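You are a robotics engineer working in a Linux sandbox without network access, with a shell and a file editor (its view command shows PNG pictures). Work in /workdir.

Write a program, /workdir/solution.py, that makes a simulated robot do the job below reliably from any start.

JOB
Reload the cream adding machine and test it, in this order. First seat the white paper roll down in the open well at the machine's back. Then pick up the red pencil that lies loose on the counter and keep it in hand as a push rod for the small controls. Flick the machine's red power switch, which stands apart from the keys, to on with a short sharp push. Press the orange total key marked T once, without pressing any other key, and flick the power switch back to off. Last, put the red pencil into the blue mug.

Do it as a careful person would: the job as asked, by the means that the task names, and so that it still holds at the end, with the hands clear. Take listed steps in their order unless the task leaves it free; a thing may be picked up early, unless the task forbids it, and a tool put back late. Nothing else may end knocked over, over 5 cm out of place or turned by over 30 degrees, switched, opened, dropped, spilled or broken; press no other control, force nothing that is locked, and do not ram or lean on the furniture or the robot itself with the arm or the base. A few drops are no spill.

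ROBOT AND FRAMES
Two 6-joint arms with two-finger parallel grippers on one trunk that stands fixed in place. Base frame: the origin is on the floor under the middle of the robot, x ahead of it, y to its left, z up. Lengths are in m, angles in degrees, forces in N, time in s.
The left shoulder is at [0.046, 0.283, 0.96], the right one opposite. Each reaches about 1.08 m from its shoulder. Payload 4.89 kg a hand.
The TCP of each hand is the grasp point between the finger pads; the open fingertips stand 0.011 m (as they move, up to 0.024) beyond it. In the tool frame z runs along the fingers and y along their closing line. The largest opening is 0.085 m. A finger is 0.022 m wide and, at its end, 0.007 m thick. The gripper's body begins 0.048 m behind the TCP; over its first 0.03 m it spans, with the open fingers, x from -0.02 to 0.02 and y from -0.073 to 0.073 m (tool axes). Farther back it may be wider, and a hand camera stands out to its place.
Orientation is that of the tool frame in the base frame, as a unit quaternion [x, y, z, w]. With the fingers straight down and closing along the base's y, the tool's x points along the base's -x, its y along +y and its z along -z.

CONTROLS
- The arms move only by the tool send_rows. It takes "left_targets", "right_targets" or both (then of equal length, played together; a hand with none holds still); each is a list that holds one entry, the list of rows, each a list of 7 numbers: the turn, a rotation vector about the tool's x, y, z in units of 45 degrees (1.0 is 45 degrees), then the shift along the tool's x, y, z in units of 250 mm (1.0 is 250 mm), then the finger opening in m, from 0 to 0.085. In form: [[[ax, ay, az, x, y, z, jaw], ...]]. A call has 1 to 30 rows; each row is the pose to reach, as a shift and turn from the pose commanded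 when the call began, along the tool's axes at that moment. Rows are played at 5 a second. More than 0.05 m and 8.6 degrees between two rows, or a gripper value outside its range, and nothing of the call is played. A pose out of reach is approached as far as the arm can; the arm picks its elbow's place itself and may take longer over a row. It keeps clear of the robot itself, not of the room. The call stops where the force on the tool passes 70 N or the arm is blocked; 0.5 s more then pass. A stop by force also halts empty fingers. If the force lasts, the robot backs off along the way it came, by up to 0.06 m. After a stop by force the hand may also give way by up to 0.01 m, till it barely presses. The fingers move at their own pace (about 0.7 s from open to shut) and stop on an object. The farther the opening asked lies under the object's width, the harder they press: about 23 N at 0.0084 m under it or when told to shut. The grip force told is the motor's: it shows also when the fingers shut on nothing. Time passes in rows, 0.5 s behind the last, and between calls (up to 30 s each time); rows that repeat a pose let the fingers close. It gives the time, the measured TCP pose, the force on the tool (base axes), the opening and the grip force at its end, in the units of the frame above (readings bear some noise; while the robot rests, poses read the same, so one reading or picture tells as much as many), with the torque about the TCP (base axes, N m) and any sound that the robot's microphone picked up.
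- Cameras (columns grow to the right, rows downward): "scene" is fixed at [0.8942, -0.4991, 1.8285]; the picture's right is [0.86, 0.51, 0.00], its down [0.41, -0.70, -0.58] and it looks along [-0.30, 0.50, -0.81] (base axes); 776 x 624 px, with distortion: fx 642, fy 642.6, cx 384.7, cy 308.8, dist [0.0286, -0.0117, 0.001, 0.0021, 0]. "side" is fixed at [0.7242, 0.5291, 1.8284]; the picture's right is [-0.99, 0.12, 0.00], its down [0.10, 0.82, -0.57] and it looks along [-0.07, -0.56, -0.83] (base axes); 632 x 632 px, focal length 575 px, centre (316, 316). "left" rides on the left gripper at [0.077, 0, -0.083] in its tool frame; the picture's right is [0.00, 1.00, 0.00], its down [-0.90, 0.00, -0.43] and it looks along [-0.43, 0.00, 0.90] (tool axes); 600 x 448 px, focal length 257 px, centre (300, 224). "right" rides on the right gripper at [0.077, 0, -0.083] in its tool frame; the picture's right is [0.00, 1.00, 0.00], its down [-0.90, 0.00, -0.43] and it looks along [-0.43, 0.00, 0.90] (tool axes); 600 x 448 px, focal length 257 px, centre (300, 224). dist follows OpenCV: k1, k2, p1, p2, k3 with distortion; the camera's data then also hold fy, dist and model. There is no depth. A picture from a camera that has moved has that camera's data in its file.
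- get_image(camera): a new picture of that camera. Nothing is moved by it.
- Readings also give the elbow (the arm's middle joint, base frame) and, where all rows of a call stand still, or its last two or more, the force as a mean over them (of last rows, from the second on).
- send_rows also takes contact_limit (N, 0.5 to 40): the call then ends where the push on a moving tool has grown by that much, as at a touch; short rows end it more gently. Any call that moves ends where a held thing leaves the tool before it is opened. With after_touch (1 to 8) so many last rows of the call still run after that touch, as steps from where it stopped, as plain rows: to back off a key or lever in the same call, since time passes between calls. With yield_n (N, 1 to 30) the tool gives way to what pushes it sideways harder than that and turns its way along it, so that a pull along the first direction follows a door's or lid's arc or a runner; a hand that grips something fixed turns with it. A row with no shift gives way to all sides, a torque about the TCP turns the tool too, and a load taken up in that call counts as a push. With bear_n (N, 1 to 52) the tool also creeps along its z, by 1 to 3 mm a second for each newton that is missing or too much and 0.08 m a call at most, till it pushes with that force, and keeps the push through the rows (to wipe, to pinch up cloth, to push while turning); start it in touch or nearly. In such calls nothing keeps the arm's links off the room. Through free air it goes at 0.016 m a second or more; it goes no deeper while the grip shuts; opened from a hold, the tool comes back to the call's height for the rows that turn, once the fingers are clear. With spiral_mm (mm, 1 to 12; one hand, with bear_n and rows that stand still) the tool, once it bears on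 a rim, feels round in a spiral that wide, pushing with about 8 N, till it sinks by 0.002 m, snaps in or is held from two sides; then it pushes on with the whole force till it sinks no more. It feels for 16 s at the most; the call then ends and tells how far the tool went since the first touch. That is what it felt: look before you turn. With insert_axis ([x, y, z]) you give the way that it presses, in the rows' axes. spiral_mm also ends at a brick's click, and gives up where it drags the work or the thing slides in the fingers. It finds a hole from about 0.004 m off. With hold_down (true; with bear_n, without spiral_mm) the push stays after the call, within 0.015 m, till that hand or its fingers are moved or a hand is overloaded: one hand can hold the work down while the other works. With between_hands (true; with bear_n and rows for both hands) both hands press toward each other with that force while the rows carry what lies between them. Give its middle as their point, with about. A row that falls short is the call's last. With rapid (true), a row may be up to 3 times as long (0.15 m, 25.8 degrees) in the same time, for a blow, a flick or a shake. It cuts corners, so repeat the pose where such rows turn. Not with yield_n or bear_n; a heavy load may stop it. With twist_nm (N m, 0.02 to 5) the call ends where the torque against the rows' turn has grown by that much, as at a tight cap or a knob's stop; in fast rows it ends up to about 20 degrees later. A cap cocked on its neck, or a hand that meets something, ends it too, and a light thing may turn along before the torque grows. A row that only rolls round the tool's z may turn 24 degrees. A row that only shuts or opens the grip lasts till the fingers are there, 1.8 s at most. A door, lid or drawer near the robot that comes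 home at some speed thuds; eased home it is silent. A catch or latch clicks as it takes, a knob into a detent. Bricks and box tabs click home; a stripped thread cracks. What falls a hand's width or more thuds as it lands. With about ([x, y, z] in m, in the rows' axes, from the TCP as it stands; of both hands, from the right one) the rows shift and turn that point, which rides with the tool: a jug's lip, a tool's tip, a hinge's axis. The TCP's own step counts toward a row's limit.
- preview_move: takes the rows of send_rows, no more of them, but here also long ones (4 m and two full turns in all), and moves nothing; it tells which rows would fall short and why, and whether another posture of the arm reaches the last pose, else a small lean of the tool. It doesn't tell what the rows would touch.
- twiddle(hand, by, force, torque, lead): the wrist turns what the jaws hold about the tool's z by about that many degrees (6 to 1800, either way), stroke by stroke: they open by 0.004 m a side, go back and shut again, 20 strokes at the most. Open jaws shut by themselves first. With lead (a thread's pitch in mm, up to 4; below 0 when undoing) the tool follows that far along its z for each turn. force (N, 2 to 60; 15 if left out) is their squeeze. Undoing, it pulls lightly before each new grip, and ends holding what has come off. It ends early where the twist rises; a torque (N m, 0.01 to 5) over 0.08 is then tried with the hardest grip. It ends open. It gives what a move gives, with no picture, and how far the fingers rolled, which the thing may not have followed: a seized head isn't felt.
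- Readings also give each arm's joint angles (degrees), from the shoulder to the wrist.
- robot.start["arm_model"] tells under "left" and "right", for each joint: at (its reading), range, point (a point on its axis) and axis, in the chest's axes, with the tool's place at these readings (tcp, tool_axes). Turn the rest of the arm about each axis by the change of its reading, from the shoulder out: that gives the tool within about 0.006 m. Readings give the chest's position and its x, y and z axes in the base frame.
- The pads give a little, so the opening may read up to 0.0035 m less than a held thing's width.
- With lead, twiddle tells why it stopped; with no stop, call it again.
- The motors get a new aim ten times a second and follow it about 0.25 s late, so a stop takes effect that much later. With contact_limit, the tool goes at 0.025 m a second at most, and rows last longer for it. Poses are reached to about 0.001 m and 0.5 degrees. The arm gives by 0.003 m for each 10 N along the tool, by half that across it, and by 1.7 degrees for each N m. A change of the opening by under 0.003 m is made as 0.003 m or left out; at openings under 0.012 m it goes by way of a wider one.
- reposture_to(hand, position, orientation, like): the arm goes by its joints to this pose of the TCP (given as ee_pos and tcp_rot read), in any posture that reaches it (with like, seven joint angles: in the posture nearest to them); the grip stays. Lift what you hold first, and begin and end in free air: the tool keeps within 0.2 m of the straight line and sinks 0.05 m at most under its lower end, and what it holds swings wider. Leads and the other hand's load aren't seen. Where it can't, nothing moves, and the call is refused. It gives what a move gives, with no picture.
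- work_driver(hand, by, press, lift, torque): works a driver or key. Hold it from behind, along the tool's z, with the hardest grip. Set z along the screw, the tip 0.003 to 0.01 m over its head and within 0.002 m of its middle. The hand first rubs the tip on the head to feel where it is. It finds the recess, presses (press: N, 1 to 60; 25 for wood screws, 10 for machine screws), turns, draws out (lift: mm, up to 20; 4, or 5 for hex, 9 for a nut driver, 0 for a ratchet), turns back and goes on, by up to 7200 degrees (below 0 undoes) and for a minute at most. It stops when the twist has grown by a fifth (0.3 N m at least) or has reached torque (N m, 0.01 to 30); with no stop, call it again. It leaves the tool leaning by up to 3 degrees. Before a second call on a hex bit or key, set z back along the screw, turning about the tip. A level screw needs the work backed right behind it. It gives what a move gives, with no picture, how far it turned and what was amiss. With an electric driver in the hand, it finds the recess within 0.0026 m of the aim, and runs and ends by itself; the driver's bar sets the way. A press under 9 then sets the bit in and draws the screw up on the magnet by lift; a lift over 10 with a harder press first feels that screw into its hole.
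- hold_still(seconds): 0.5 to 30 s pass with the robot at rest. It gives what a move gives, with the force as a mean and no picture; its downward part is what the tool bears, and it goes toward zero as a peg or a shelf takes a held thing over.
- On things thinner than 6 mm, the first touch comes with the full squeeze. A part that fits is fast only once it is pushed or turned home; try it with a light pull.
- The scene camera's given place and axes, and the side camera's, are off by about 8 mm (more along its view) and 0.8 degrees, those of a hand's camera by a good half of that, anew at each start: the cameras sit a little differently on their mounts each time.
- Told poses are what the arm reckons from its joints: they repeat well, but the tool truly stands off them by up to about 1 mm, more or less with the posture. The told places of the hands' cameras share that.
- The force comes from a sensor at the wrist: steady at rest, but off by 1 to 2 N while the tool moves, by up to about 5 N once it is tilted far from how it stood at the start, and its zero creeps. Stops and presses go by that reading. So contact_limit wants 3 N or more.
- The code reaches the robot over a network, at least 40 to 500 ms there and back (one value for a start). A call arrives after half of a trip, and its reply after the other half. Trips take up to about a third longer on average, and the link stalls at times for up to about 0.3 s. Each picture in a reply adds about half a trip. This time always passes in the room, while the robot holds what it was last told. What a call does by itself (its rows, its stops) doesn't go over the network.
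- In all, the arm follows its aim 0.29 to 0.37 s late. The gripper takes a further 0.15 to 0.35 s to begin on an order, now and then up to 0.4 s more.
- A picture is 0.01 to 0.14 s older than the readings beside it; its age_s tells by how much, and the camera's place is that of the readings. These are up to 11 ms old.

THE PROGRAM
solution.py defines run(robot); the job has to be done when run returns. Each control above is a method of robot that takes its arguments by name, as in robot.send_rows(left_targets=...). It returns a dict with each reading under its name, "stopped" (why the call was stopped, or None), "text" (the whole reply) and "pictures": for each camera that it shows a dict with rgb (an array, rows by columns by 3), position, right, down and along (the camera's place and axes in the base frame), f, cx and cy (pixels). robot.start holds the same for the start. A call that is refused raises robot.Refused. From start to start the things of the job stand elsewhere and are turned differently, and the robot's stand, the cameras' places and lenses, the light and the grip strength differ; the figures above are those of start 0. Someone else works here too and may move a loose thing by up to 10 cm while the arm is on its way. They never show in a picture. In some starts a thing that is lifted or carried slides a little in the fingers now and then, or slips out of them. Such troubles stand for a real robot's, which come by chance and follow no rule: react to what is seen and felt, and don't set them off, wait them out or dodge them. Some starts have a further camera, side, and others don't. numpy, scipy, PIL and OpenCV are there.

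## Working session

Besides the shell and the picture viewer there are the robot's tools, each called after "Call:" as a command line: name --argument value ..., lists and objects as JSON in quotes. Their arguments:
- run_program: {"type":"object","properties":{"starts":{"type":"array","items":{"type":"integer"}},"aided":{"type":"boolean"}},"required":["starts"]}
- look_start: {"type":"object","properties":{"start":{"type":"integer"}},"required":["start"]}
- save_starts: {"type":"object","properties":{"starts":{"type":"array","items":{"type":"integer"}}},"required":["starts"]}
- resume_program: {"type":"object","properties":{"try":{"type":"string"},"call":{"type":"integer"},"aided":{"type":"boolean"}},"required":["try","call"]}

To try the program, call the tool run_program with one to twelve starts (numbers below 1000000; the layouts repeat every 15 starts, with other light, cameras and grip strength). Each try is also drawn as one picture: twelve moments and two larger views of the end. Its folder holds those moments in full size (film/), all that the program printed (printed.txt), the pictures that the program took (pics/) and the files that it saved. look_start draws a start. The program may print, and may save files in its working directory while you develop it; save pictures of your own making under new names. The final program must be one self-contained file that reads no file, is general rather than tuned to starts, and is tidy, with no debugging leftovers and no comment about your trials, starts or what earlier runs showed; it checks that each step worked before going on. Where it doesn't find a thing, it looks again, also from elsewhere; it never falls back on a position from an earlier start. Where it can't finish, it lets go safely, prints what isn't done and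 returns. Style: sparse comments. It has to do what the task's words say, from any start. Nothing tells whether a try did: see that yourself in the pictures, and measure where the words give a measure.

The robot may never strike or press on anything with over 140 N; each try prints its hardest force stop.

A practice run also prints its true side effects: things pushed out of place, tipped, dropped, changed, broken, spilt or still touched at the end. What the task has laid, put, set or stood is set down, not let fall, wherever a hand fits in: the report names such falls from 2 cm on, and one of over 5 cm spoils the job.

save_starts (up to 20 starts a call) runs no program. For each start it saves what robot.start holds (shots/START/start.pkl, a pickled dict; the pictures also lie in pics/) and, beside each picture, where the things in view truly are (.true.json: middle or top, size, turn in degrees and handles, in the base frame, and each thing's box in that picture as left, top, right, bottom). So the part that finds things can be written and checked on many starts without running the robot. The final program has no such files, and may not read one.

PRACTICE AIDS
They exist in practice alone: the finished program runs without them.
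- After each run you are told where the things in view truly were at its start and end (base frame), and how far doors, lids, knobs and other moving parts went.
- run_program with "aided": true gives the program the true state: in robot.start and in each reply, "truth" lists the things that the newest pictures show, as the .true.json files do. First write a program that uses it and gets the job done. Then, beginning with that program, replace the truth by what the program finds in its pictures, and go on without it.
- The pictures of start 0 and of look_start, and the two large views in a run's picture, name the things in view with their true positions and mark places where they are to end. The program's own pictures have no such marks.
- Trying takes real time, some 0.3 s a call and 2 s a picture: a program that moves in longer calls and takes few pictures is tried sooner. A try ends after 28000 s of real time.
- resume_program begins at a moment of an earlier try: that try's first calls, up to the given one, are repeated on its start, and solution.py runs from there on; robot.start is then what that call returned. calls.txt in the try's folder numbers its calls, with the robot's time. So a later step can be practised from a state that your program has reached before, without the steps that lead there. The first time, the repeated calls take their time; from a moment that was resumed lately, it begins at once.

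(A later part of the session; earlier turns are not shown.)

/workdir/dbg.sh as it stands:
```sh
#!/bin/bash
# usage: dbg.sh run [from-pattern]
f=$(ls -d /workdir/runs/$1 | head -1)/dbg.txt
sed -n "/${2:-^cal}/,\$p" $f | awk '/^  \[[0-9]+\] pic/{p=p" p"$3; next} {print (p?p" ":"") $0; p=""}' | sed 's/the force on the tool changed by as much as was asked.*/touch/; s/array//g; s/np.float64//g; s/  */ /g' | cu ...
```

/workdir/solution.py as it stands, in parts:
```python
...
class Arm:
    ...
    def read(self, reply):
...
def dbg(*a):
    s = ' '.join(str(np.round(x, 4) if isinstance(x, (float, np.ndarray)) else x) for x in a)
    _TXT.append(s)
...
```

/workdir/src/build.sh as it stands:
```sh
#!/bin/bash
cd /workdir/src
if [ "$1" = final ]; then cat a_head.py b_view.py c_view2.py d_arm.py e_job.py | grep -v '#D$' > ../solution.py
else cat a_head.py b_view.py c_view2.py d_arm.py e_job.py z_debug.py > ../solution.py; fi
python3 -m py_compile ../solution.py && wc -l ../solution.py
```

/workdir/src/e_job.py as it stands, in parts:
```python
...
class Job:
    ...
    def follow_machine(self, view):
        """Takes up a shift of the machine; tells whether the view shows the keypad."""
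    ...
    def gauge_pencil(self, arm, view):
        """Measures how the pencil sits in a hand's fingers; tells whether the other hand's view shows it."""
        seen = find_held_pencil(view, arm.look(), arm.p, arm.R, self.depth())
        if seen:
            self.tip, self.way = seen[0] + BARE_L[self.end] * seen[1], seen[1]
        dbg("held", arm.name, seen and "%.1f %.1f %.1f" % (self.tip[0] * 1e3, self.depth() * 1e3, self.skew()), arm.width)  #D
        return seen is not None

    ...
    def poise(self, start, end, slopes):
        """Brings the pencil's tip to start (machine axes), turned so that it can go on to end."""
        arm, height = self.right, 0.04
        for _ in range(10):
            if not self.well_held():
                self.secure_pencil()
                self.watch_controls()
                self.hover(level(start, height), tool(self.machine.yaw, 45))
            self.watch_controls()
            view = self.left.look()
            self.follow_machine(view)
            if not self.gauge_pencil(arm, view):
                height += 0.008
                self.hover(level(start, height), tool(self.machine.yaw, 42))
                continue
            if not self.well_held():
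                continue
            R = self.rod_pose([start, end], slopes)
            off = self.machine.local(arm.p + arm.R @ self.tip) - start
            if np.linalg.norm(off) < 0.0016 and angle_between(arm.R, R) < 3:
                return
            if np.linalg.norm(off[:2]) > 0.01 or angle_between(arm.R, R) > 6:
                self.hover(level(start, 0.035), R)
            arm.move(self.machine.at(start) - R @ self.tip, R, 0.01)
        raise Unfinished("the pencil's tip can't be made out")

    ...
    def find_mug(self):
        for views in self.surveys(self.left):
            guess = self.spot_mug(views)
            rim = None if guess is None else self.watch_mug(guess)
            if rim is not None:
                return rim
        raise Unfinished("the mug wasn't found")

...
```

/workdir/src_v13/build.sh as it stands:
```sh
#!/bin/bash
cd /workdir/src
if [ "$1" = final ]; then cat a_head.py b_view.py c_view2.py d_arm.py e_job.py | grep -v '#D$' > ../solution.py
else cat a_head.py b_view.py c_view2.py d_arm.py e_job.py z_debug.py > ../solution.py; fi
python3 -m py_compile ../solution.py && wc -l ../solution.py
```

Call:
run_program --starts '[10,1015,14,4]'

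```text
start 10: the program ran to its end; ended at 318 s after 183 calls; force stops 0; side effects: none; picture: runs/018_start10/film.png
truly, at the start (base frame, m): paper roll middle [0.75, 0.4, 0.909], turned 0.0 degrees; adding machine roll well top [1.008, 0.17, 0.896], turned -90.0 degrees; pencil middle [0.74, 0.127, 0.883], turned 94.0 degrees; adding machine switch middle [0.87, 0.114, 0.921], slid to 0.0 (shut 0.0, open 0.012); adding machine total key middle [0.792, 0.146, 0.917], slid to -0.0 (shut 0.0, open 0.003); mug middle [0.696, -0.136, 0.927], turned -83.0 degrees
truly, at the end (base frame, m): paper roll middle [1.007, 0.17, 0.924], turned -8.0 degrees; adding machine roll well top [1.008, 0.17, 0.896], turned -90.0 degrees; pencil middle [0.71, -0.104, 0.96], turned -130.0 degrees; adding machine switch middle [0.87, 0.114, 0.921], slid to 0.0 (shut 0.0, open 0.012); adding machine total key middle [0.792, 0.146, 0.917], slid to -0.0 (shut 0.0, open 0.003); mug middle [0.696, -0.136, 0.927], turned -82.0 degrees; luggage tag pouch middle [0.73, -0.36, 0.88], turned -90.0 degrees; recipe card middle [0.715, -0.54, 0.88], turned -90.0 degrees
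truly, parts that move: adding machine switch slides from 0 (shut) to 12 (open) mm: 0 at the start, 0 to 12 on the way, 0 at the end; adding machine total key slides from 0 (shut) to 3 (open) mm: -0 at the start, -0 to 3 on the way, -0 at the end; adding machine three key slides from 0 (shut) to 3 (open) mm: -0 at the start, -0 to -0 on the way, -0 at the end; adding machine six key slides from 0 (shut) to 3 (open) mm: -0 at the start, -0 to -0 on the way, -0 at the end; adding machine plus key slides from 0 (shut) to 3 (open) mm: -0 at the start, -0 to -0 on the way, -0 at the end; adding machine minus key slides from 0 (shut) to 3 (open) mm: -0 at the start, -0 to -0 on the way, -0 at the end; adding machine two key slides from 0 (shut) to 3 (open) mm: -0 at the start, -0 to -0 on the way, -0 at the end; adding machine five key slides from 0 (shut) to 3 (open) mm: -0 at the start, -0 to -0 on the way, -0 at the end
The job is done.

start 1015: the program ran to its end; ended at 373 s after 211 calls; force stops 0; side effects: none; picture: runs/018_start1015/film.png
truly, at the start (base frame, m): paper roll middle [0.75, 0.4, 0.909], turned 0.0 degrees; adding machine roll well top [1.008, 0.17, 0.896], turned -90.0 degrees; pencil middle [0.74, 0.127, 0.883], turned 94.0 degrees; adding machine switch middle [0.87, 0.114, 0.921], slid to 0.0 (shut 0.0, open 0.012); adding machine total key middle [0.792, 0.146, 0.917], slid to -0.0 (shut 0.0, open 0.003); mug middle [0.696, -0.136, 0.927], turned -83.0 degrees
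truly, at the end (base frame, m): paper roll middle [1.007, 0.169, 0.924], turned -8.0 degrees; adding machine roll well top [1.008, 0.17, 0.896], turned -90.0 degrees; pencil middle [0.708, -0.103, 0.961], turned 51.0 degrees; adding machine switch middle [0.87, 0.114, 0.921], slid to 0.0 (shut 0.0, open 0.012); adding machine total key middle [0.792, 0.146, 0.917], slid to -0.0 (shut 0.0, open 0.003); mug middle [0.696, -0.136, 0.927], turned -83.0 degrees
truly, parts that move: adding machine switch slides from 0 (shut) to 12 (open) mm: 0 at the start, 0 to 12 on the way, 0 at the end; adding machine total key slides from 0 (shut) to 3 (open) mm: -0 at the start, -0 to 2.8 on the way, -0 at the end; adding machine three key slides from 0 (shut) to 3 (open) mm: -0 at the start, -0 to -0 on the way, -0 at the end; adding machine six key slides from 0 (shut) to 3 (open) mm: -0 at the start, -0 to -0 on the way, -0 at the end; adding machine two key slides from 0 (shut) to 3 (open) mm: -0 at the start, -0 to -0 on the way, -0 at the end; adding machine five key slides from 0 (shut) to 3 (open) mm: -0 at the start, -0 to -0 on the way, -0 at the end; adding machine plus key slides from 0 (shut) to 3 (open) mm: -0 at the start, -0 to -0 on the way, -0 at the end; adding machine zero key slides from 0 (shut) to 3 (open) mm: -0 at the start, -0 to -0 on the way, -0 at the end
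The pencil is out of the fingers; looking for it again.
The job is done.

start 14: the program ran to its end; ended at 308 s after 188 calls; force stops 0; side effects: none; picture: runs/018_start14/film.png
truly, at the start (base frame, m): paper roll middle [0.738, 0.359, 0.909], turned -9.0 degrees; adding machine roll well top [1.008, 0.12, 0.896], turned -90.0 degrees; pencil middle [0.877, -0.052, 0.883], turned -174.0 degrees; adding machine switch middle [0.87, 0.064, 0.921], slid to 0.0 (shut 0.0, open 0.012); adding machine total key middle [0.792, 0.096, 0.917], slid to -0.0 (shut 0.0, open 0.003); mug middle [0.705, -0.26, 0.927], turned 133.0 degrees
truly, at the end (base frame, m): paper roll middle [1.009, 0.121, 0.924], turned -17.0 degrees; adding machine roll well top [1.008, 0.12, 0.896], turned -90.0 degrees; pencil middle [0.735, -0.263, 0.96], turned -146.0 degrees; adding machine switch middle [0.87, 0.064, 0.921], slid to 0.0 (shut 0.0, open 0.012); adding machine total key middle [0.792, 0.096, 0.917], slid to -0.0 (shut 0.0, open 0.003); mug middle [0.705, -0.26, 0.927], turned 133.0 degrees; luggage tag pouch middle [0.73, -0.41, 0.88], turned -90.0 degrees
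truly, parts that move: adding machine switch slides from 0 (shut) to 12 (open) mm: 0 at the start, 0 to 12 on the way, 0 at the end; adding machine total key slides from 0 (shut) to 3 (open) mm: -0 at the start, -0 to 3 on the way, -0 at the end; adding machine three key slides from 0 (shut) to 3 (open) mm: -0 at the start, -0 to -0 on the way, -0 at the end; adding machine two key slides from 0 (shut) to 3 (open) mm: -0 at the start, -0 to -0 on the way, -0 at the end; adding machine six key slides from 0 (shut) to 3 (open) mm: -0 at the start, -0 to -0 on the way, -0 at the end; adding machine five key slides from 0 (shut) to 3 (open) mm: -0 at the start, -0 to -0 on the way, -0 at the end; adding machine zero key slides from 0 (shut) to 3 (open) mm: -0 at the start, -0 to -0 on the way, -0 at the end; adding machine plus key slides from 0 (shut) to 3 (open) mm: -0 at the start, -0 to -0 on the way, -0 at the end
The job is done.

start 4: the program ran to its end; ended at 283 s after 179 calls; force stops 0; side effects: none; picture: runs/018_start4/film.png
truly, at the start (base frame, m): paper roll middle [0.75, 0.35, 0.909], turned 0.0 degrees; adding machine roll well top [1.008, 0.12, 0.896], turned -90.0 degrees; pencil middle [0.801, -0.007, 0.883], turned -14.0 degrees; adding machine switch middle [0.87, 0.064, 0.921], slid to 0.0 (shut 0.0, open 0.012); adding machine total key middle [0.792, 0.096, 0.917], slid to -0.0 (shut 0.0, open 0.003); mug middle [0.695, -0.126, 0.927], turned -96.0 degrees; luggage tag pouch middle [0.73, -0.41, 0.88], turned -90.0 degrees
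truly, at the end (base frame, m): paper roll middle [1.008, 0.12, 0.924], turned -8.0 degrees; adding machine roll well top [1.008, 0.12, 0.896], turned -90.0 degrees; pencil middle [0.715, -0.098, 0.961], turned 36.0 degrees; adding machine switch middle [0.87, 0.064, 0.921], slid to 0.0 (shut 0.0, open 0.012); adding machine total key middle [0.792, 0.096, 0.917], slid to -0.0 (shut 0.0, open 0.003); mug middle [0.695, -0.126, 0.927], turned -96.0 degrees; luggage tag pouch middle [0.73, -0.41, 0.88], turned -90.0 degrees; recipe card middle [0.715, -0.59, 0.88], turned -90.0 degrees
truly, parts that move: adding machine switch slides from 0 (shut) to 12 (open) mm: 0 at the start, 0 to 12 on the way, 0 at the end; adding machine total key slides from 0 (shut) to 3 (open) mm: -0 at the start, -0 to 3 on the way, -0 at the end; adding machine six key slides from 0 (shut) to 3 (open) mm: -0 at the start, -0 to -0 on the way, -0 at the end; adding machine five key slides from 0 (shut) to 3 (open) mm: -0 at the start, -0 to -0 on the way, -0 at the end; adding machine three key slides from 0 (shut) to 3 (open) mm: -0 at the start, -0 to -0 on the way, -0 at the end; adding machine nine key slides from 0 (shut) to 3 (open) mm: -0 at the start, -0 to -0 on the way, -0 at the end; adding machine two key slides from 0 (shut) to 3 (open) mm: -0 at the start, -0 to -0 on the way, -0 at the end; adding machine eight key slides from 0 (shut) to 3 (open) mm: -0 at the start, -0 to -0 on the way, -0 at the end
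The job is done.
```

```bash
cd /workdir && for s in 1015 14 10 4; do echo "## $s"; ./dbg.sh 018_start$s "== switch on" 130 | grep -v -E 'follow|^key 0|offset \[|spot mug|^time|pencil \[' | sed -E 's/^( p[0-9]+)+ //; s/stopped in row//; s/None//' | tr '\n' ';'; echo; done
```

```text
## 1015
== switch on;switch -0.0083;settle [ 4.7043 -2.3237 0.009 ] 0.5587;grasp 0.0 left 1 [0.7372 0.1624 0.9046] [ 0. -0. -1.]; [98 t=188.9]  13 (left hand): touch;touch True [-0.0736 -0.4059 -0.206 ]; [101 t=194.8]  5 (left hand): the held thing left the tool; the commanded pose is now the measured one [];switch -0.0474;grasp 0.5 left 0 [ 0.7499 -0.0235 0.9046] [-0. -0. -1.];settle [-2.059 -1.1963 -1.606 ] 0.4174; [134 t=252.4]  11 (left hand): touch;touch True [-0.3062 0.0008 -0.006 ];held left 51.5 20.8 0.2 0.008;pass left pencil 0.008 0.0076 [-2. 1.4 -1.1];held right 54.3 10.4 10.6 0.0076;held right 54.5 10.9 10.6 0.0076; [156 t=291.6]  ['heard: click'];switch 0.9721;== press the total key;held right 54.1 10.1 11.1 0.0068;held right 55.1 10.2 10.0 0.0068; [173 t=310.2]  ['heard: click'];key 1 3.5 -0.5;key 1 3.9 -1.0;key 1 4.3 -1.4;== switch off;switch 1.014;held right 54.7 9.8 10.1 0.0068;held right 53.9 10.4 10.9 0.0068; [188 t=326.6]  ['heard: click'];switch -0.013;== put the pencil into the mug;mug 0.74 [ 0.695 -0.1226 0.9756];held right 53.9 9.2 9.8 0.0068; [203 t=356.6]  14 (right hand): touch;stow True [-0.1462 0.7265 -3.0237];mug 0.72 [ 0.695 -0.1256 0.9756];in mug 1.1041796;
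## 14
== switch on;switch -0.0546;grasp 1.7 left 1 [ 0.8276 -0.0564 0.9069] [ 0.104 0.0108 -0.9945];settle [1.7226 0.2469 1.9179] 0.0971; [96 t=179.2]  13 (left hand): touch;touch True [ 0.1702 -0.5846 -2.2821];held left 34.4 21.7 -5.9 0.0073;pass left pencil 0.0073 0.0076 [-0.7 -0.3 1. ];held right 47.8 9.5 9.5 0.0076;held right 47.8 9.8 9.4 0.0076; [119 t=219.0]  ['heard: click'];switch 0.951;== press the total key;held right 46.8 9.3 10.6 0.0067;held right 49.3 8.9 10.0 0.0067;held right 48.7 8.9 10.1 0.0067; [144 t=243.5]  ['heard: click'];key 1 2.1 -3.7;key 1 2.6 -4.1;key 1 3.6 -4.5;== switch off;switch 0.9672;held right 47.7 8.9 10.2 0.0067;held right 47.5 9.8 10.5 0.0067; [159 t=258.5]  ['heard: click'];switch -0.0519;== put the pencil into the mug;mug 0.65 [ 0.7151 -0.277 0.977 ];held right 46.9 8.9 10.2 0.0067;mug 0.65 [ 0.7141 -0.276 0.977 ];held right 46.6 9.4 10.2 0.0067; [179 t=291.2]  12 (right hand): touch;stow True [ 0.255 0.0464 -1.2697];mug 0.66 [ 0.7081 -0.2775 0.977 ];in mug 1.0588229;
## 10
== switch on;switch 0.0091;grasp 0.0 left 1 [0.7375 0.1612 0.904 ] [ 0. -0. -1.];settle [-0.9 1. 2.4] 0.4862; [100 t=193.3]  11 (left hand): touch;touch True [-0.3806 -0.3913 -0.0348];held left 54.0 21.4 0.1 0.0081;pass left pencil 0.0081 0.0075 [-1.3 0.6 1.9];held right 53.2 11.2 10.4 0.0075;held right 53.7 11.1 10.2 0.0075; [122 t=232.6]  ['heard: click'];switch 1.0221;== press the total key;held right 52.5 11.7 10.6 0.0075;held right 53.6 11.8 10.2 0.0075; [140 t=252.2]  ['heard: click'];key 1 1.3 -2.0;key 1 1.6 -2.7;key 1 4.3 -2.8;== switch off;switch 1.0056;held right 53.8 11.2 10.1 0.0075;held right 53.1 11.4 10.4 0.0075; [155 t=268.6]  ['heard: click'];switch -0.0553;== put the pencil into the mug;mug 0.67 [ 0.6958 -0.1205 0.975 ];held right 52.7 10.7 10.8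 0.0067;mug 0.74 [ 0.6958 -0.122 0.975 ];held right 52.6 10.5 10.8 0.0067; [175 t=301.9]  11 (right hand): touch;stow True [0.763 0.7076 0.5372];mug 0.68 [ 0.6958 -0.125 0.975 ];in mug 1.0132436;
## 4
== switch on;switch 0.0016;grasp 0.5 left 0 [0.7637 0.0025 0.904 ] [ 0. -0. -1.]; [99 t=174.5]  12 (left hand): touch;touch True [0.3842 0.1202 0.0531];held left 54.0 20.4 -0.1 0.008;pass left pencil 0.008 0.0076 [ 0.4 -0.1 -0.6];held right 53.8 11.0 10.4 0.0076;held right 54.0 11.5 10.3 0.0076; [121 t=211.2]  ['heard: click'];switch 0.9565;== press the total key;held right 54.4 10.7 9.0 0.0067;held right 55.2 11.7 8.8 0.0067; [136 t=224.3]  ['heard: click'];key 1 2.3 -1.5;key 1 2.3 -1.5;key 1 4.4 -1.6;== switch off;switch 1.0015;held right 54.5 10.9 8.6 0.0067;held right 53.9 10.6 8.8 0.0067; [150 t=236.7]  ['heard: click'];switch -0.0223;== put the pencil into the mug;mug 0.69 [ 0.6979 -0.1123 0.975 ];held right 53.6 10.2 7.9 0.0067;mug 0.7 [ 0.6961 -0.1135 0.975 ];held right 53.5 10.3 7.9 0.0067; [170 t=267.4]  13 (right hand): touch;stow True [ 0.0149 -0.0374 -2.4641];mug 0.66 [ 0.6954 -0.1142 0.975 ];in mug 1.1136045;
```

```bash
cd /workdir && python3 - <<'E'
def sub(f,a,b):
    s=open(f).read(); assert s.count(a)==1,(f,a,s.count(a)); open(f,'w').write(s.replace(a,b))
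f='src/e_job.py'
sub(f,'''            self.follow_machine(view)
            if not self.gauge_pencil(arm, view):''','''            self.follow_machine(view)
            score, rim = find_mug(view, self.mug, (0.12, 0.12), 0.004)
            dbg("mug in view", round(score, 2), (rim - self.mug) * 1e3)  #D
            self.mug = rim if score > 0.45 else self.mug
            if not self.gauge_pencil(arm, view):''')
E
cat > src/y_fault.py <<'E'

_send = Arm.send
_F = {}
def _faulty(self, steps, **options):
    if 'n' not in _F:
        rng = np.random.default_rng(int(abs(self.robot.start['pictures']['scene']['position'][0]) * 1e6) + SEED)
        _F.update(n=int(rng.integers(*WINDOW)), frac=rng.uniform(0.2, 0.9))
    moving = len(steps) > 1 and np.linalg.norm(steps[-1][0]) > 0.002
    if self.holding == FAULT and moving and _F['n'] >= 0:
        _F['n'] -= 1
        if _F['n'] < 0:
            k = max(1, int(len(steps) * _F['frac']))
            _send(self, steps[:k], **options)
            print('INJECT', self.name, self.p.round(3), self.R[:, 2].round(2))
            jaw, held = self.jaw, self.holding
            self.holding, self.jaw = None, self.width + 0.008
            _send(self, [(np.zeros(3), np.zeros(3))] * 6)
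            self.jaw = jaw
            _send(self, [(np.zeros(3), np.zeros(3))] * 5)
            self.holding = held
            return _send(self, [(np.zeros(3), np.zeros(3))])
    return _send(self, steps, **options)
Arm.send = _faulty
E
cat > src/fault.sh <<'E'
#!/bin/bash
# fault.sh thing lo hi seed
cd /workdir/src; ./build.sh >/dev/null; echo "FAULT, WINDOW, SEED = '$1', ($2, $3), $4" >> ../solution.py; cat y_fault.py >> ../solution.py; python3 -m py_compile ../solution.py
E
chmod +x src/fault.sh; src/fault.sh pencil 0 36 1; awk 'NR>=100 && NR<=176' runs/018_start10/calls.txt | grep -c send_rows
```

```text
54
```

Call:
run_program --starts '[0,2,3,5,7,9,12,13]' --aided true

```text
start 0: the program ran to its end; ended at 346 s after 213 calls; force stops 0; side effects: none; picture: runs/019_start0/film.png
truly, at the start (base frame, m): paper roll middle [0.681, 0.325, 0.909], turned -154.0 degrees; adding machine roll well top [0.958, 0.12, 0.896], turned -90.0 degrees; pencil middle [0.647, -0.013, 0.883], turned -81.0 degrees; adding machine switch middle [0.82, 0.064, 0.921], slid to 0.0 (shut 0.0, open 0.012); adding machine total key middle [0.742, 0.096, 0.917], slid to -0.0 (shut 0.0, open 0.003); mug middle [0.655, -0.322, 0.927], turned -172.0 degrees; adding machine zero key middle [0.742, 0.154, 0.917], slid to -0.0 (shut 0.0, open 0.003); blank card middle [0.685, 0.32, 0.88], turned -90.0 degrees; adding machine one key middle [0.768, 0.18, 0.917], slid to -0.0 (shut 0.0, open 0.003); adding machine two key middle [0.768, 0.154, 0.917], slid to -0.0 (shut 0.0, open 0.003); adding machine three key middle [0.768, 0.128, 0.917], slid to -0.0 (shut 0.0, open 0.003); adding machine four key middle [0.794, 0.18, 0.917], slid to -0.0 (shut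 0.0, open 0.003); adding machine plus key middle [0.768, 0.096, 0.917], slid to -0.0 (shut 0.0, open 0.003); adding machine five key middle [0.794, 0.154, 0.917], slid to -0.0 (shut 0.0, open 0.003); adding machine six key middle [0.794, 0.128, 0.917], slid to -0.0 (shut 0.0, open 0.003); adding machine seven key middle [0.82, 0.18, 0.917], slid to -0.0 (shut 0.0, open 0.003)
truly, at the end (base frame, m): paper roll middle [0.957, 0.121, 0.924], turned -163.0 degrees; pencil middle [0.691, -0.308, 0.96], turned -144.0 degrees; adding machine switch middle [0.82, 0.064, 0.921], slid to 0.0 (shut 0.0, open 0.012); adding machine total key middle [0.742, 0.096, 0.917], slid to -0.0 (shut 0.0, open 0.003); mug middle [0.655, -0.322, 0.927], turned -172.0 degrees; luggage tag pouch middle [0.68, -0.41, 0.88], turned -90.0 degrees; blank card middle [0.685, 0.32, 0.88], turned -90.0 degrees; typewriter l key middle [0.742, 0.538, 0.926], slid to -0.0 (shut 0.0, open 0.005); typewriter p key middle [0.767, 0.522, 0.939], slid to -0.0 (shut 0.0, open 0.005); typewriter k key middle [0.742, 0.561, 0.926], slid to -0.0 (shut 0.0, open 0.005); typewriter m key middle [0.717, 0.577, 0.913], slid to -0.0 (shut 0.0, open 0.005); typewriter o key middle [0.767, 0.546, 0.939], slid to -0.0 (shut 0.0, open 0.005); typewriter zero key middle [0.792, 0.53, 0.952], slid to -0.0 (shut 0.0, open 0.005); typewriter j key middle [0.742, 0.585, 0.926], slid to -0.0 (shut 0.0, open 0.005); typewriter i key middle [0.767, 0.569, 0.939], slid to -0.0 (shut 0.0, open 0.005); typewriter n key middle [0.717, 0.6, 0.913], slid to -0.0 (shut 0.0, open 0.005)
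truly, parts that move: adding machine switch slides from 0 (shut) to 12 (open) mm: 0 at the start, 0 to 12 on the way, 0 at the end; adding machine total key slides from 0 (shut) to 3 (open) mm: -0 at the start, -0 to 3 on the way, -0 at the end; adding machine zero key slides from 0 (shut) to 3 (open) mm: -0 at the start, -0 to -0 on the way, -0 at the end; adding machine one key slides from 0 (shut) to 3 (open) mm: -0 at the start, -0 to -0 on the way, -0 at the end; adding machine two key slides from 0 (shut) to 3 (open) mm: -0 at the start, -0 to -0 on the way, -0 at the end; adding machine three key slides from 0 (shut) to 3 (open) mm: -0 at the start, -0 to -0 on the way, -0 at the end; adding machine four key slides from 0 (shut) to 3 (open) mm: -0 at the start, -0 to -0 on the way, -0 at the end; adding machine plus key slides from 0 (shut) to 3 (open) mm: -0 at the start, -0 to -0 on the way, -0 at the end
INJECT left [ 0.671 -0.038  1.062] [ 0.13 -0.12 -0.98]
The pencil is out of the fingers; looking for it again.
The job is done.

start 2: the program ran to its end; ended at 310 s after 184 calls; force stops 0; side effects: none; picture: runs/019_start2/film.png
truly, at the start (base frame, m): paper roll middle [0.736, 0.337, 0.909], turned -52.0 degrees; adding machine roll well top [1.008, 0.12, 0.896], turned -90.0 degrees; pencil middle [0.689, -0.005, 0.883], turned 79.0 degrees; adding machine switch middle [0.87, 0.064, 0.921], slid to 0.0 (shut 0.0, open 0.012); adding machine total key middle [0.792, 0.096, 0.917], slid to -0.0 (shut 0.0, open 0.003); mug middle [0.693, -0.222, 0.927], turned -85.0 degrees
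truly, at the end (base frame, m): paper roll middle [1.008, 0.119, 0.924], turned -61.0 degrees; adding machine roll well top [1.008, 0.12, 0.896], turned -90.0 degrees; pencil middle [0.71, -0.194, 0.961], turned -146.0 degrees; adding machine switch middle [0.87, 0.064, 0.921], slid to 0.0 (shut 0.0, open 0.012); adding machine total key middle [0.792, 0.096, 0.917], slid to -0.0 (shut 0.0, open 0.003); mug middle [0.693, -0.222, 0.927], turned -85.0 degrees; luggage tag pouch middle [0.73, -0.41, 0.88], turned -90.0 degrees
truly, parts that move: adding machine switch slides from 0 (shut) to 12 (open) mm: 0 at the start, 0 to 12 on the way, 0 at the end; adding machine total key slides from 0 (shut) to 3 (open) mm: -0 at the start, -0 to 2.8 on the way, -0 at the end; adding machine three key slides from 0 (shut) to 3 (open) mm: -0 at the start, -0 to -0 on the way, -0 at the end; adding machine two key slides from 0 (shut) to 3 (open) mm: -0 at the start, -0 to -0 on the way, -0 at the end; adding machine six key slides from 0 (shut) to 3 (open) mm: -0 at the start, -0 to -0 on the way, -0 at the end; adding machine zero key slides from 0 (shut) to 3 (open) mm: -0 at the start, -0 to -0 on the way, -0 at the end; adding machine five key slides from 0 (shut) to 3 (open) mm: -0 at the start, -0 to -0 on the way, -0 at the end; adding machine plus key slides from 0 (shut) to 3 (open) mm: -0 at the start, -0 to -0 on the way, -0 at the end
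INJECT right [ 0.72  -0.192  1.051] [ 0.79  0.55 -0.26]
The pencil is out of the fingers; looking for it again.
The job is done.

start 3: the program ran to its end; ended at 337 s after 209 calls; force stops 0; side effects: none; picture: runs/019_start3/film.png
truly, at the start (base frame, m): paper roll middle [0.75, 0.35, 0.909], turned 0.0 degrees; adding machine roll well top [1.008, 0.12, 0.896], turned -90.0 degrees; pencil middle [0.78, -0.053, 0.883], turned 3.0 degrees; adding machine switch middle [0.87, 0.064, 0.921], slid to 0.0 (shut 0.0, open 0.012); adding machine total key middle [0.792, 0.096, 0.917], slid to -0.0 (shut 0.0, open 0.003); mug middle [0.7, -0.214, 0.927], turned 84.0 degrees; blank card middle [0.735, 0.32, 0.88], turned -90.0 degrees; adding machine zero key middle [0.792, 0.154, 0.917], slid to -0.0 (shut 0.0, open 0.003); adding machine one key middle [0.818, 0.18, 0.917], slid to -0.0 (shut 0.0, open 0.003); adding machine two key middle [0.818, 0.154, 0.917], slid to -0.0 (shut 0.0, open 0.003); adding machine three key middle [0.818, 0.128, 0.917], slid to -0.0 (shut 0.0, open 0.003); adding machine plus key middle [0.818, 0.096, 0.917], slid to -0.0 (shut 0.0, open 0.003); adding machine four key middle [0.844, 0.18, 0.917], slid to -0.0 (shut 0.0, open 0.003); adding machine five key middle [0.844, 0.154, 0.917], slid to -0.0 (shut 0.0, open 0.003); adding machine six key middle [0.844, 0.128, 0.917], slid to -0.0 (shut 0.0, open 0.003); adding machine minus key middle [0.844, 0.096, 0.917], slid to -0.0 (shut 0.0, open 0.003)
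truly, at the end (base frame, m): paper roll middle [1.007, 0.121, 0.924], turned -8.0 degrees; adding machine roll well top [1.008, 0.12, 0.896], turned -90.0 degrees; pencil middle [0.715, -0.221, 0.961], turned 37.0 degrees; adding machine switch middle [0.87, 0.064, 0.921], slid to 0.0 (shut 0.0, open 0.012); adding machine total key middle [0.792, 0.096, 0.917], slid to -0.0 (shut 0.0, open 0.003); mug middle [0.7, -0.214, 0.927], turned 84.0 degrees; blank card middle [0.735, 0.32, 0.88], turned -90.0 degrees; typewriter l key middle [0.792, 0.538, 0.926], slid to -0.0 (shut 0.0, open 0.005); typewriter m key middle [0.767, 0.577, 0.913], slid to -0.0 (shut 0.0, open 0.005); typewriter k key middle [0.792, 0.561, 0.926], slid to -0.0 (shut 0.0, open 0.005); typewriter p key middle [0.817, 0.522, 0.939], slid to -0.0 (shut 0.0, open 0.005); typewriter space bar middle [0.736, 0.63, 0.905], slid to -0.0 (shut 0.0, open 0.005); typewriter n key middle [0.767, 0.6, 0.913], slid to -0.0 (shut 0.0, open 0.005); typewriter o key middle [0.817, 0.546, 0.939], slid to -0.0 (shut 0.0, open 0.005); typewriter j key middle [0.792, 0.585, 0.926], slid to -0.0 (shut 0.0, open 0.005); typewriter i key middle [0.817, 0.569, 0.939], slid to -0.0 (shut 0.0, open 0.005)
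truly, parts that move: adding machine switch slides from 0 (shut) to 12 (open) mm: 0 at the start, 0 to 12 on the way, 0 at the end; adding machine total key slides from 0 (shut) to 3 (open) mm: -0 at the start, -0 to 3 on the way, -0 at the end; adding machine zero key slides from 0 (shut) to 3 (open) mm: -0 at the start, -0 to -0 on the way, -0 at the end; adding machine one key slides from 0 (shut) to 3 (open) mm: -0 at the start, -0 to -0 on the way, -0 at the end; adding machine two key slides from 0 (shut) to 3 (open) mm: -0 at the start, -0 to -0 on the way, -0 at the end; adding machine three key slides from 0 (shut) to 3 (open) mm: -0 at the start, -0 to -0 on the way, -0 at the end; adding machine plus key slides from 0 (shut) to 3 (open) mm: -0 at the start, -0 to -0 on the way, -0 at the end; adding machine four key slides from 0 (shut) to 3 (open) mm: -0 at the start, -0 to -0 on the way, -0 at the end
INJECT left [ 0.76  -0.038  1.058] [ 0.34  0.14 -0.93]
The pencil is out of the fingers; looking for it again.
The job is done.

start 5: the program ran to its end; ended at 331 s after 185 calls; force stops 0; side effects: none; picture: runs/019_start5/film.png
truly, at the start (base frame, m): paper roll middle [0.693, 0.323, 0.909], turned 158.0 degrees; adding machine roll well top [0.958, 0.12, 0.896], turned -90.0 degrees; pencil middle [0.625, 0.039, 0.883], turned -98.0 degrees; adding machine switch middle [0.82, 0.064, 0.921], slid to 0.0 (shut 0.0, open 0.012); adding machine total key middle [0.742, 0.096, 0.917], slid to -0.0 (shut 0.0, open 0.003); mug middle [0.648, -0.162, 0.927], turned 0.0 degrees; blank card middle [0.685, 0.32, 0.88], turned -90.0 degrees; adding machine zero key middle [0.742, 0.154, 0.917], slid to -0.0 (shut 0.0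, open 0.003); adding machine one key middle [0.768, 0.18, 0.917], slid to -0.0 (shut 0.0, open 0.003); adding machine two key middle [0.768, 0.154, 0.917], slid to -0.0 (shut 0.0, open 0.003); adding machine three key middle [0.768, 0.128, 0.917], slid to -0.0 (shut 0.0, open 0.003); adding machine four key middle [0.794, 0.18, 0.917], slid to -0.0 (shut 0.0, open 0.003)
truly, at the end (base frame, m): paper roll middle [0.957, 0.12, 0.924], turned 150.0 degrees; adding machine roll well top [0.958, 0.12, 0.896], turned -90.0 degrees; pencil middle [0.648, -0.153, 0.961], turned -146.0 degrees; adding machine switch middle [0.82, 0.064, 0.921], slid to 0.0 (shut 0.0, open 0.012); adding machine total key middle [0.742, 0.096, 0.917], slid to -0.0 (shut 0.0, open 0.003); mug middle [0.648, -0.163, 0.927], turned 0.0 degrees; blank card middle [0.685, 0.32, 0.88], turned -90.0 degrees; typewriter l key middle [0.742, 0.538, 0.926], slid to -0.0 (shut 0.0, open 0.005); typewriter p key middle [0.767, 0.522, 0.939], slid to -0.0 (shut 0.0, open 0.005); typewriter k key middle [0.742, 0.561, 0.926], slid to -0.0 (shut 0.0, open 0.005); typewriter m key middle [0.717, 0.577, 0.913], slid to -0.0 (shut 0.0, open 0.005); typewriter o key middle [0.767, 0.546, 0.939], slid to -0.0 (shut 0.0, open 0.005); typewriter zero key middle [0.792, 0.53, 0.952], slid to -0.0 (shut 0.0, open 0.005); luggage tag pouch middle [0.68, -0.41, 0.88], turned -90.0 degrees; typewriter j key middle [0.742, 0.585, 0.926], slid to -0.0 (shut 0.0, open 0.005); typewriter n key middle [0.717, 0.6, 0.913], slid to -0.0 (shut 0.0, open 0.005)
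truly, parts that move: adding machine switch slides from 0 (shut) to 12 (open) mm: 0 at the start, 0 to 12 on the way, 0 at the end; adding machine total key slides from 0 (shut) to 3 (open) mm: -0 at the start, -0 to 3 on the way, -0 at the end; adding machine zero key slides from 0 (shut) to 3 (open) mm: -0 at the start, -0 to -0 on the way, -0 at the end; adding machine one key slides from 0 (shut) to 3 (open) mm: -0 at the start, -0 to -0 on the way, -0 at the end; adding machine two key slides from 0 (shut) to 3 (open) mm: -0 at the start, -0 to -0 on the way, -0 at the end; adding machine three key slides from 0 (shut) to 3 (open) mm: -0 at the start, -0 to -0 on the way, -0 at the end; adding machine four key slides from 0 (shut) to 3 (open) mm: -0 at the start, -0 to -0 on the way, -0 at the end; adding machine six key slides from 0 (shut) to 3 (open) mm: -0 at the start, -0 to -0 on the way, -0 at the end
The job is done.

start 7: the program ran to its end; ended at 316 s after 194 calls; force stops 0; side effects: none; picture: runs/019_start7/film.png
truly, at the start (base frame, m): paper roll middle [0.7, 0.35, 0.909], turned 0.0 degrees; adding machine roll well top [0.958, 0.12, 0.896], turned -90.0 degrees; pencil middle [0.637, -0.013, 0.883], turned -114.0 degrees; adding machine switch middle [0.82, 0.064, 0.921], slid to 0.0 (shut 0.0, open 0.012); adding machine total key middle [0.742, 0.096, 0.917], slid to -0.0 (shut 0.0, open 0.003); mug middle [0.646, -0.248, 0.927], turned -84.0 degrees; blank card middle [0.685, 0.32, 0.88], turned -90.0 degrees; adding machine zero key middle [0.742, 0.154, 0.917], slid to -0.0 (shut 0.0, open 0.003); adding machine one key middle [0.768, 0.18, 0.917], slid to -0.0 (shut 0.0, open 0.003); adding machine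 two key middle [0.768, 0.154, 0.917], slid to -0.0 (shut 0.0, open 0.003); adding machine four key middle [0.794, 0.18, 0.917], slid to -0.0 (shut 0.0, open 0.003); adding machine three key middle [0.768, 0.128, 0.917], slid to -0.0 (shut 0.0, open 0.003); blank card middle [0.775, 0.32, 0.88], turned -90.0 degrees; adding machine five key middle [0.794, 0.154, 0.917], slid to -0.0 (shut 0.0, open 0.003); adding machine plus key middle [0.768, 0.096, 0.917], slid to -0.0 (shut 0.0, open 0.003); adding machine six key middle [0.794, 0.128, 0.917], slid to -0.0 (shut 0.0, open 0.003)
truly, at the end (base frame, m): paper roll middle [0.957, 0.12, 0.924], turned -9.0 degrees; adding machine roll well top [0.958, 0.12, 0.896], turned -90.0 degrees; pencil middle [0.663, -0.222, 0.961], turned -144.0 degrees; adding machine switch middle [0.82, 0.064, 0.921], slid to 0.0 (shut 0.0, open 0.012); adding machine total key middle [0.742, 0.096, 0.917], slid to -0.0 (shut 0.0, open 0.003); mug middle [0.646, -0.248, 0.927], turned -83.0 degrees; luggage tag pouch middle [0.68, -0.41, 0.88], turned -90.0 degrees; blank card middle [0.685, 0.32, 0.88], turned -90.0 degrees; typewriter l key middle [0.742, 0.538, 0.926], slid to -0.0 (shut 0.0, open 0.005); typewriter p key middle [0.767, 0.522, 0.939], slid to -0.0 (shut 0.0, open 0.005); recipe card middle [0.665, -0.59, 0.88], turned -90.0 degrees; typewriter k key middle [0.742, 0.561, 0.926], slid to -0.0 (shut 0.0, open 0.005); typewriter m key middle [0.717, 0.577, 0.913], slid to -0.0 (shut 0.0, open 0.005); typewriter o key middle [0.767, 0.546, 0.939], slid to -0.0 (shut 0.0, open 0.005); typewriter zero key middle [0.792, 0.53, 0.952], slid to -0.0 (shut 0.0, open 0.005); typewriter j key middle [0.742, 0.585, 0.926],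 slid to -0.0 (shut 0.0, open 0.005)
truly, parts that move: adding machine switch slides from 0 (shut) to 12 (open) mm: 0 at the start, 0 to 12 on the way, 0 at the end; adding machine total key slides from 0 (shut) to 3 (open) mm: -0 at the start, -0 to 3 on the way, -0 at the end; adding machine zero key slides from 0 (shut) to 3 (open) mm: -0 at the start, -0 to -0 on the way, -0 at the end; adding machine one key slides from 0 (shut) to 3 (open) mm: -0 at the start, -0 to -0 on the way, -0 at the end; adding machine two key slides from 0 (shut) to 3 (open) mm: -0 at the start, -0 to -0 on the way, -0 at the end; adding machine four key slides from 0 (shut) to 3 (open) mm: -0 at the start, -0 to -0 on the way, -0 at the end; adding machine three key slides from 0 (shut) to 3 (open) mm: -0 at the start, -0 to -0 on the way, -0 at the end; adding machine five key slides from 0 (shut) to 3 (open) mm: -0 at the start, -0 to -0 on the way, -0 at the end
The job is done.

start 9: the program ran to its end; ended at 288 s after 182 calls; force stops 0; side effects: none; picture: runs/019_start9/film.png
truly, at the start (base frame, m): paper roll middle [0.743, 0.408, 0.909], turned 168.0 degrees; adding machine roll well top [1.008, 0.12, 0.896], turned -90.0 degrees; pencil middle [0.736, 0.022, 0.883], turned -83.0 degrees; adding machine switch middle [0.87, 0.064, 0.921], slid to 0.0 (shut 0.0, open 0.012); adding machine total key middle [0.792, 0.096, 0.917], slid to -0.0 (shut 0.0, open 0.003); mug middle [0.7, -0.291, 0.927], turned -132.0 degrees
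truly, at the end (base frame, m): paper roll middle [1.007, 0.12, 0.924], turned 160.0 degrees; adding machine roll well top [1.008, 0.12, 0.896], turned -90.0 degrees; pencil middle [0.731, -0.27, 0.961], turned -146.0 degrees; adding machine switch middle [0.87, 0.064, 0.921], slid to 0.0 (shut 0.0, open 0.012); adding machine total key middle [0.792, 0.096, 0.917], slid to -0.0 (shut 0.0, open 0.003); mug middle [0.7, -0.291, 0.927], turned -132.0 degrees
truly, parts that move: adding machine switch slides from 0 (shut) to 12 (open) mm: 0 at the start, 0 to 12 on the way, 0 at the end; adding machine total key slides from 0 (shut) to 3 (open) mm: -0 at the start, -0 to 3 on the way, -0 at the end; adding machine three key slides from 0 (shut) to 3 (open) mm: -0 at the start, -0 to -0 on the way, -0 at the end; adding machine six key slides from 0 (shut) to 3 (open) mm: -0 at the start, -0 to -0 on the way, -0 at the end; adding machine two key slides from 0 (shut) to 3 (open) mm: -0 at the start, -0 to -0 on the way, -0 at the end; adding machine five key slides from 0 (shut) to 3 (open) mm: -0 at the start, -0 to -0 on the way, -0 at the end; adding machine zero key slides from 0 (shut) to 3 (open) mm: -0 at the start, -0 to -0 on the way, -0 at the end; adding machine plus key slides from 0 (shut) to 3 (open) mm: -0 at the start, -0 to -0 on the way, -0 at the end
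The job is done.

start 12: the program ran to its end; ended at 347 s after 208 calls; force stops 0; side effects: none; picture: runs/019_start12/film.png
truly, at the start (base frame, m): paper roll middle [0.747, 0.335, 0.909], turned 12.0 degrees; adding machine roll well top [1.008, 0.12, 0.896], turned -90.0 degrees; pencil middle [0.842, -0.067, 0.883], turned 6.0 degrees; adding machine switch middle [0.87, 0.064, 0.921], slid to 0.0 (shut 0.0, open 0.012); adding machine total key middle [0.792, 0.096, 0.917], slid to -0.0 (shut 0.0, open 0.003); mug middle [0.698, -0.162, 0.927], turned 0.0 degrees; blank card middle [0.735, 0.32, 0.88], turned -90.0 degrees; adding machine zero key middle [0.792, 0.154, 0.917], slid to -0.0 (shut 0.0, open 0.003); adding machine one key middle [0.818, 0.18, 0.917], slid to -0.0 (shut 0.0, open 0.003)
truly, at the end (base frame, m): paper roll middle [1.008, 0.12, 0.924], turned 4.0 degrees; adding machine roll well top [1.008, 0.12, 0.896], turned -90.0 degrees; pencil middle [0.699, -0.154, 0.961], turned 35.0 degrees; adding machine switch middle [0.87, 0.064, 0.921], slid to 0.0 (shut 0.0, open 0.012); adding machine total key middle [0.792, 0.096, 0.917], slid to -0.0 (shut 0.0, open 0.003); mug middle [0.698, -0.163, 0.927], turned 0.0 degrees; luggage tag pouch middle [0.73, -0.41, 0.88], turned -90.0 degrees; blank card middle [0.735, 0.32, 0.88], turned -90.0 degrees; recipe card middle [0.715, -0.59, 0.88], turned -90.0 degrees; typewriter l key middle [0.792, 0.538, 0.926], slid to -0.0 (shut 0.0, open 0.005); typewriter m key middle [0.767, 0.577, 0.913], slid to -0.0 (shut 0.0, open 0.005)
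truly, parts that move: adding machine switch slides from 0 (shut) to 12 (open) mm: 0 at the start, 0 to 12 on the way, 0 at the end; adding machine total key slides from 0 (shut) to 3 (open) mm: -0 at the start, -0 to 3 on the way, -0 at the end; adding machine zero key slides from 0 (shut) to 3 (open) mm: -0 at the start, -0 to -0 on the way, -0 at the end; adding machine one key slides from 0 (shut) to 3 (open) mm: -0 at the start, -0 to -0 on the way, -0 at the end; adding machine three key slides from 0 (shut) to 3 (open) mm: -0 at the start, -0 to -0 on the way, -0 at the end; adding machine six key slides from 0 (shut) to 3 (open) mm: -0 at the start, -0 to -0 on the way, -0 at the end; adding machine two key slides from 0 (shut) to 3 (open) mm: -0 at the start, -0 to -0 on the way, -0 at the end; adding machine plus key slides from 0 (shut) to 3 (open) mm: -0 at the start, -0 to -0 on the way, -0 at the end
INJECT right [ 0.792 -0.066  1.059] [ 0.02  0.12 -0.99]
The pencil is out of the fingers; looking for it again.
The job is done.

start 13: the program ran to its end; ended at 304 s after 189 calls; force stops 0; side effects: none; picture: runs/019_start13/film.png
truly, at the start (base frame, m): paper roll middle [0.7, 0.35, 0.909], turned 0.0 degrees; adding machine roll well top [0.958, 0.12, 0.896], turned -90.0 degrees; pencil middle [0.67, 0.131, 0.883], turned -105.0 degrees; adding machine switch middle [0.82, 0.064, 0.921], slid to 0.0 (shut 0.0, open 0.012); adding machine total key middle [0.742, 0.096, 0.917], slid to -0.0 (shut 0.0, open 0.003); mug middle [0.636, -0.179, 0.927], turned 89.0 degrees; typewriter p key middle [0.767, 0.522, 0.939], slid to -0.0 (shut 0.0, open 0.005); typewriter l key middle [0.742, 0.538, 0.926], slid to -0.0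 (shut 0.0, open 0.005); blank card middle [0.685, 0.32, 0.88], turned -90.0 degrees; typewriter zero key middle [0.792, 0.53, 0.952], slid to -0.0 (shut 0.0, open 0.005); typewriter o key middle [0.767, 0.546, 0.939], slid to -0.0 (shut 0.0, open 0.005); typewriter k key middle [0.742, 0.561, 0.926], slid to -0.0 (shut 0.0, open 0.005); typewriter nine key middle [0.792, 0.554, 0.952], slid to -0.0 (shut 0.0, open 0.005); typewriter i key middle [0.767, 0.569, 0.939], slid to -0.0 (shut 0.0, open 0.005); typewriter m key middle [0.717, 0.577, 0.913], slid to -0.0 (shut 0.0, open 0.005); typewriter j key middle [0.742, 0.585, 0.926], slid to -0.0 (shut 0.0, open 0.005)
truly, at the end (base frame, m): paper roll middle [0.958, 0.118, 0.924], turned -12.0 degrees; adding machine roll well top [0.958, 0.12, 0.896], turned -90.0 degrees; pencil middle [0.653, -0.186, 0.96], turned -143.0 degrees; adding machine switch middle [0.82, 0.064, 0.921], slid to 0.0 (shut 0.0, open 0.012); adding machine total key middle [0.742, 0.096, 0.917], slid to -0.0 (shut 0.0, open 0.003); mug middle [0.636, -0.179, 0.927], turned 89.0 degrees; blank card middle [0.685, 0.32, 0.88], turned -90.0 degrees; typewriter l key middle [0.742, 0.538, 0.926], slid to -0.0 (shut 0.0, open 0.005); typewriter p key middle [0.767, 0.522, 0.939], slid to -0.0 (shut 0.0, open 0.005); typewriter m key middle [0.717, 0.577, 0.913], slid to -0.0 (shut 0.0, open 0.005); typewriter k key middle [0.742, 0.561, 0.926], slid to -0.0 (shut 0.0, open 0.005); luggage tag pouch middle [0.68, -0.41, 0.88], turned -90.0 degrees; typewriter o key middle [0.767, 0.546, 0.939], slid to -0.0 (shut 0.0, open 0.005); typewriter n key middle [0.717, 0.6, 0.913], slid to -0.0 (shut 0.0, open 0.005); typewriter j key middle [0.742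, 0.585, 0.926], slid to -0.0 (shut 0.0, open 0.005); typewriter zero key middle [0.792, 0.53, 0.952], slid to -0.0 (shut 0.0, open 0.005)
truly, parts that move: adding machine switch slides from 0 (shut) to 12 (open) mm: 0 at the start, 0 to 12 on the way, 0 at the end; adding machine total key slides from 0 (shut) to 3 (open) mm: -0 at the start, -0 to 2.9 on the way, -0 at the end; typewriter p key slides from 0 (shut) to 5 (open) mm: -0 at the start, -0 to -0 on the way, -0 at the end; typewriter l key slides from 0 (shut) to 5 (open) mm: -0 at the start, -0 to -0 on the way, -0 at the end; typewriter zero key slides from 0 (shut) to 5 (open) mm: -0 at the start, -0 to -0 on the way, -0 at the end; typewriter o key slides from 0 (shut) to 5 (open) mm: -0 at the start, -0 to -0 on the way, -0 at the end; typewriter k key slides from 0 (shut) to 5 (open) mm: -0 at the start, -0 to -0 on the way, -0 at the end; typewriter nine key slides from 0 (shut) to 5 (open) mm: -0 at the start, -0 to -0 on the way, -0 at the end
The job is done.
```

```bash
cd /workdir && src/fault.sh pencil 5 24 2
```

```text
(no output)
```

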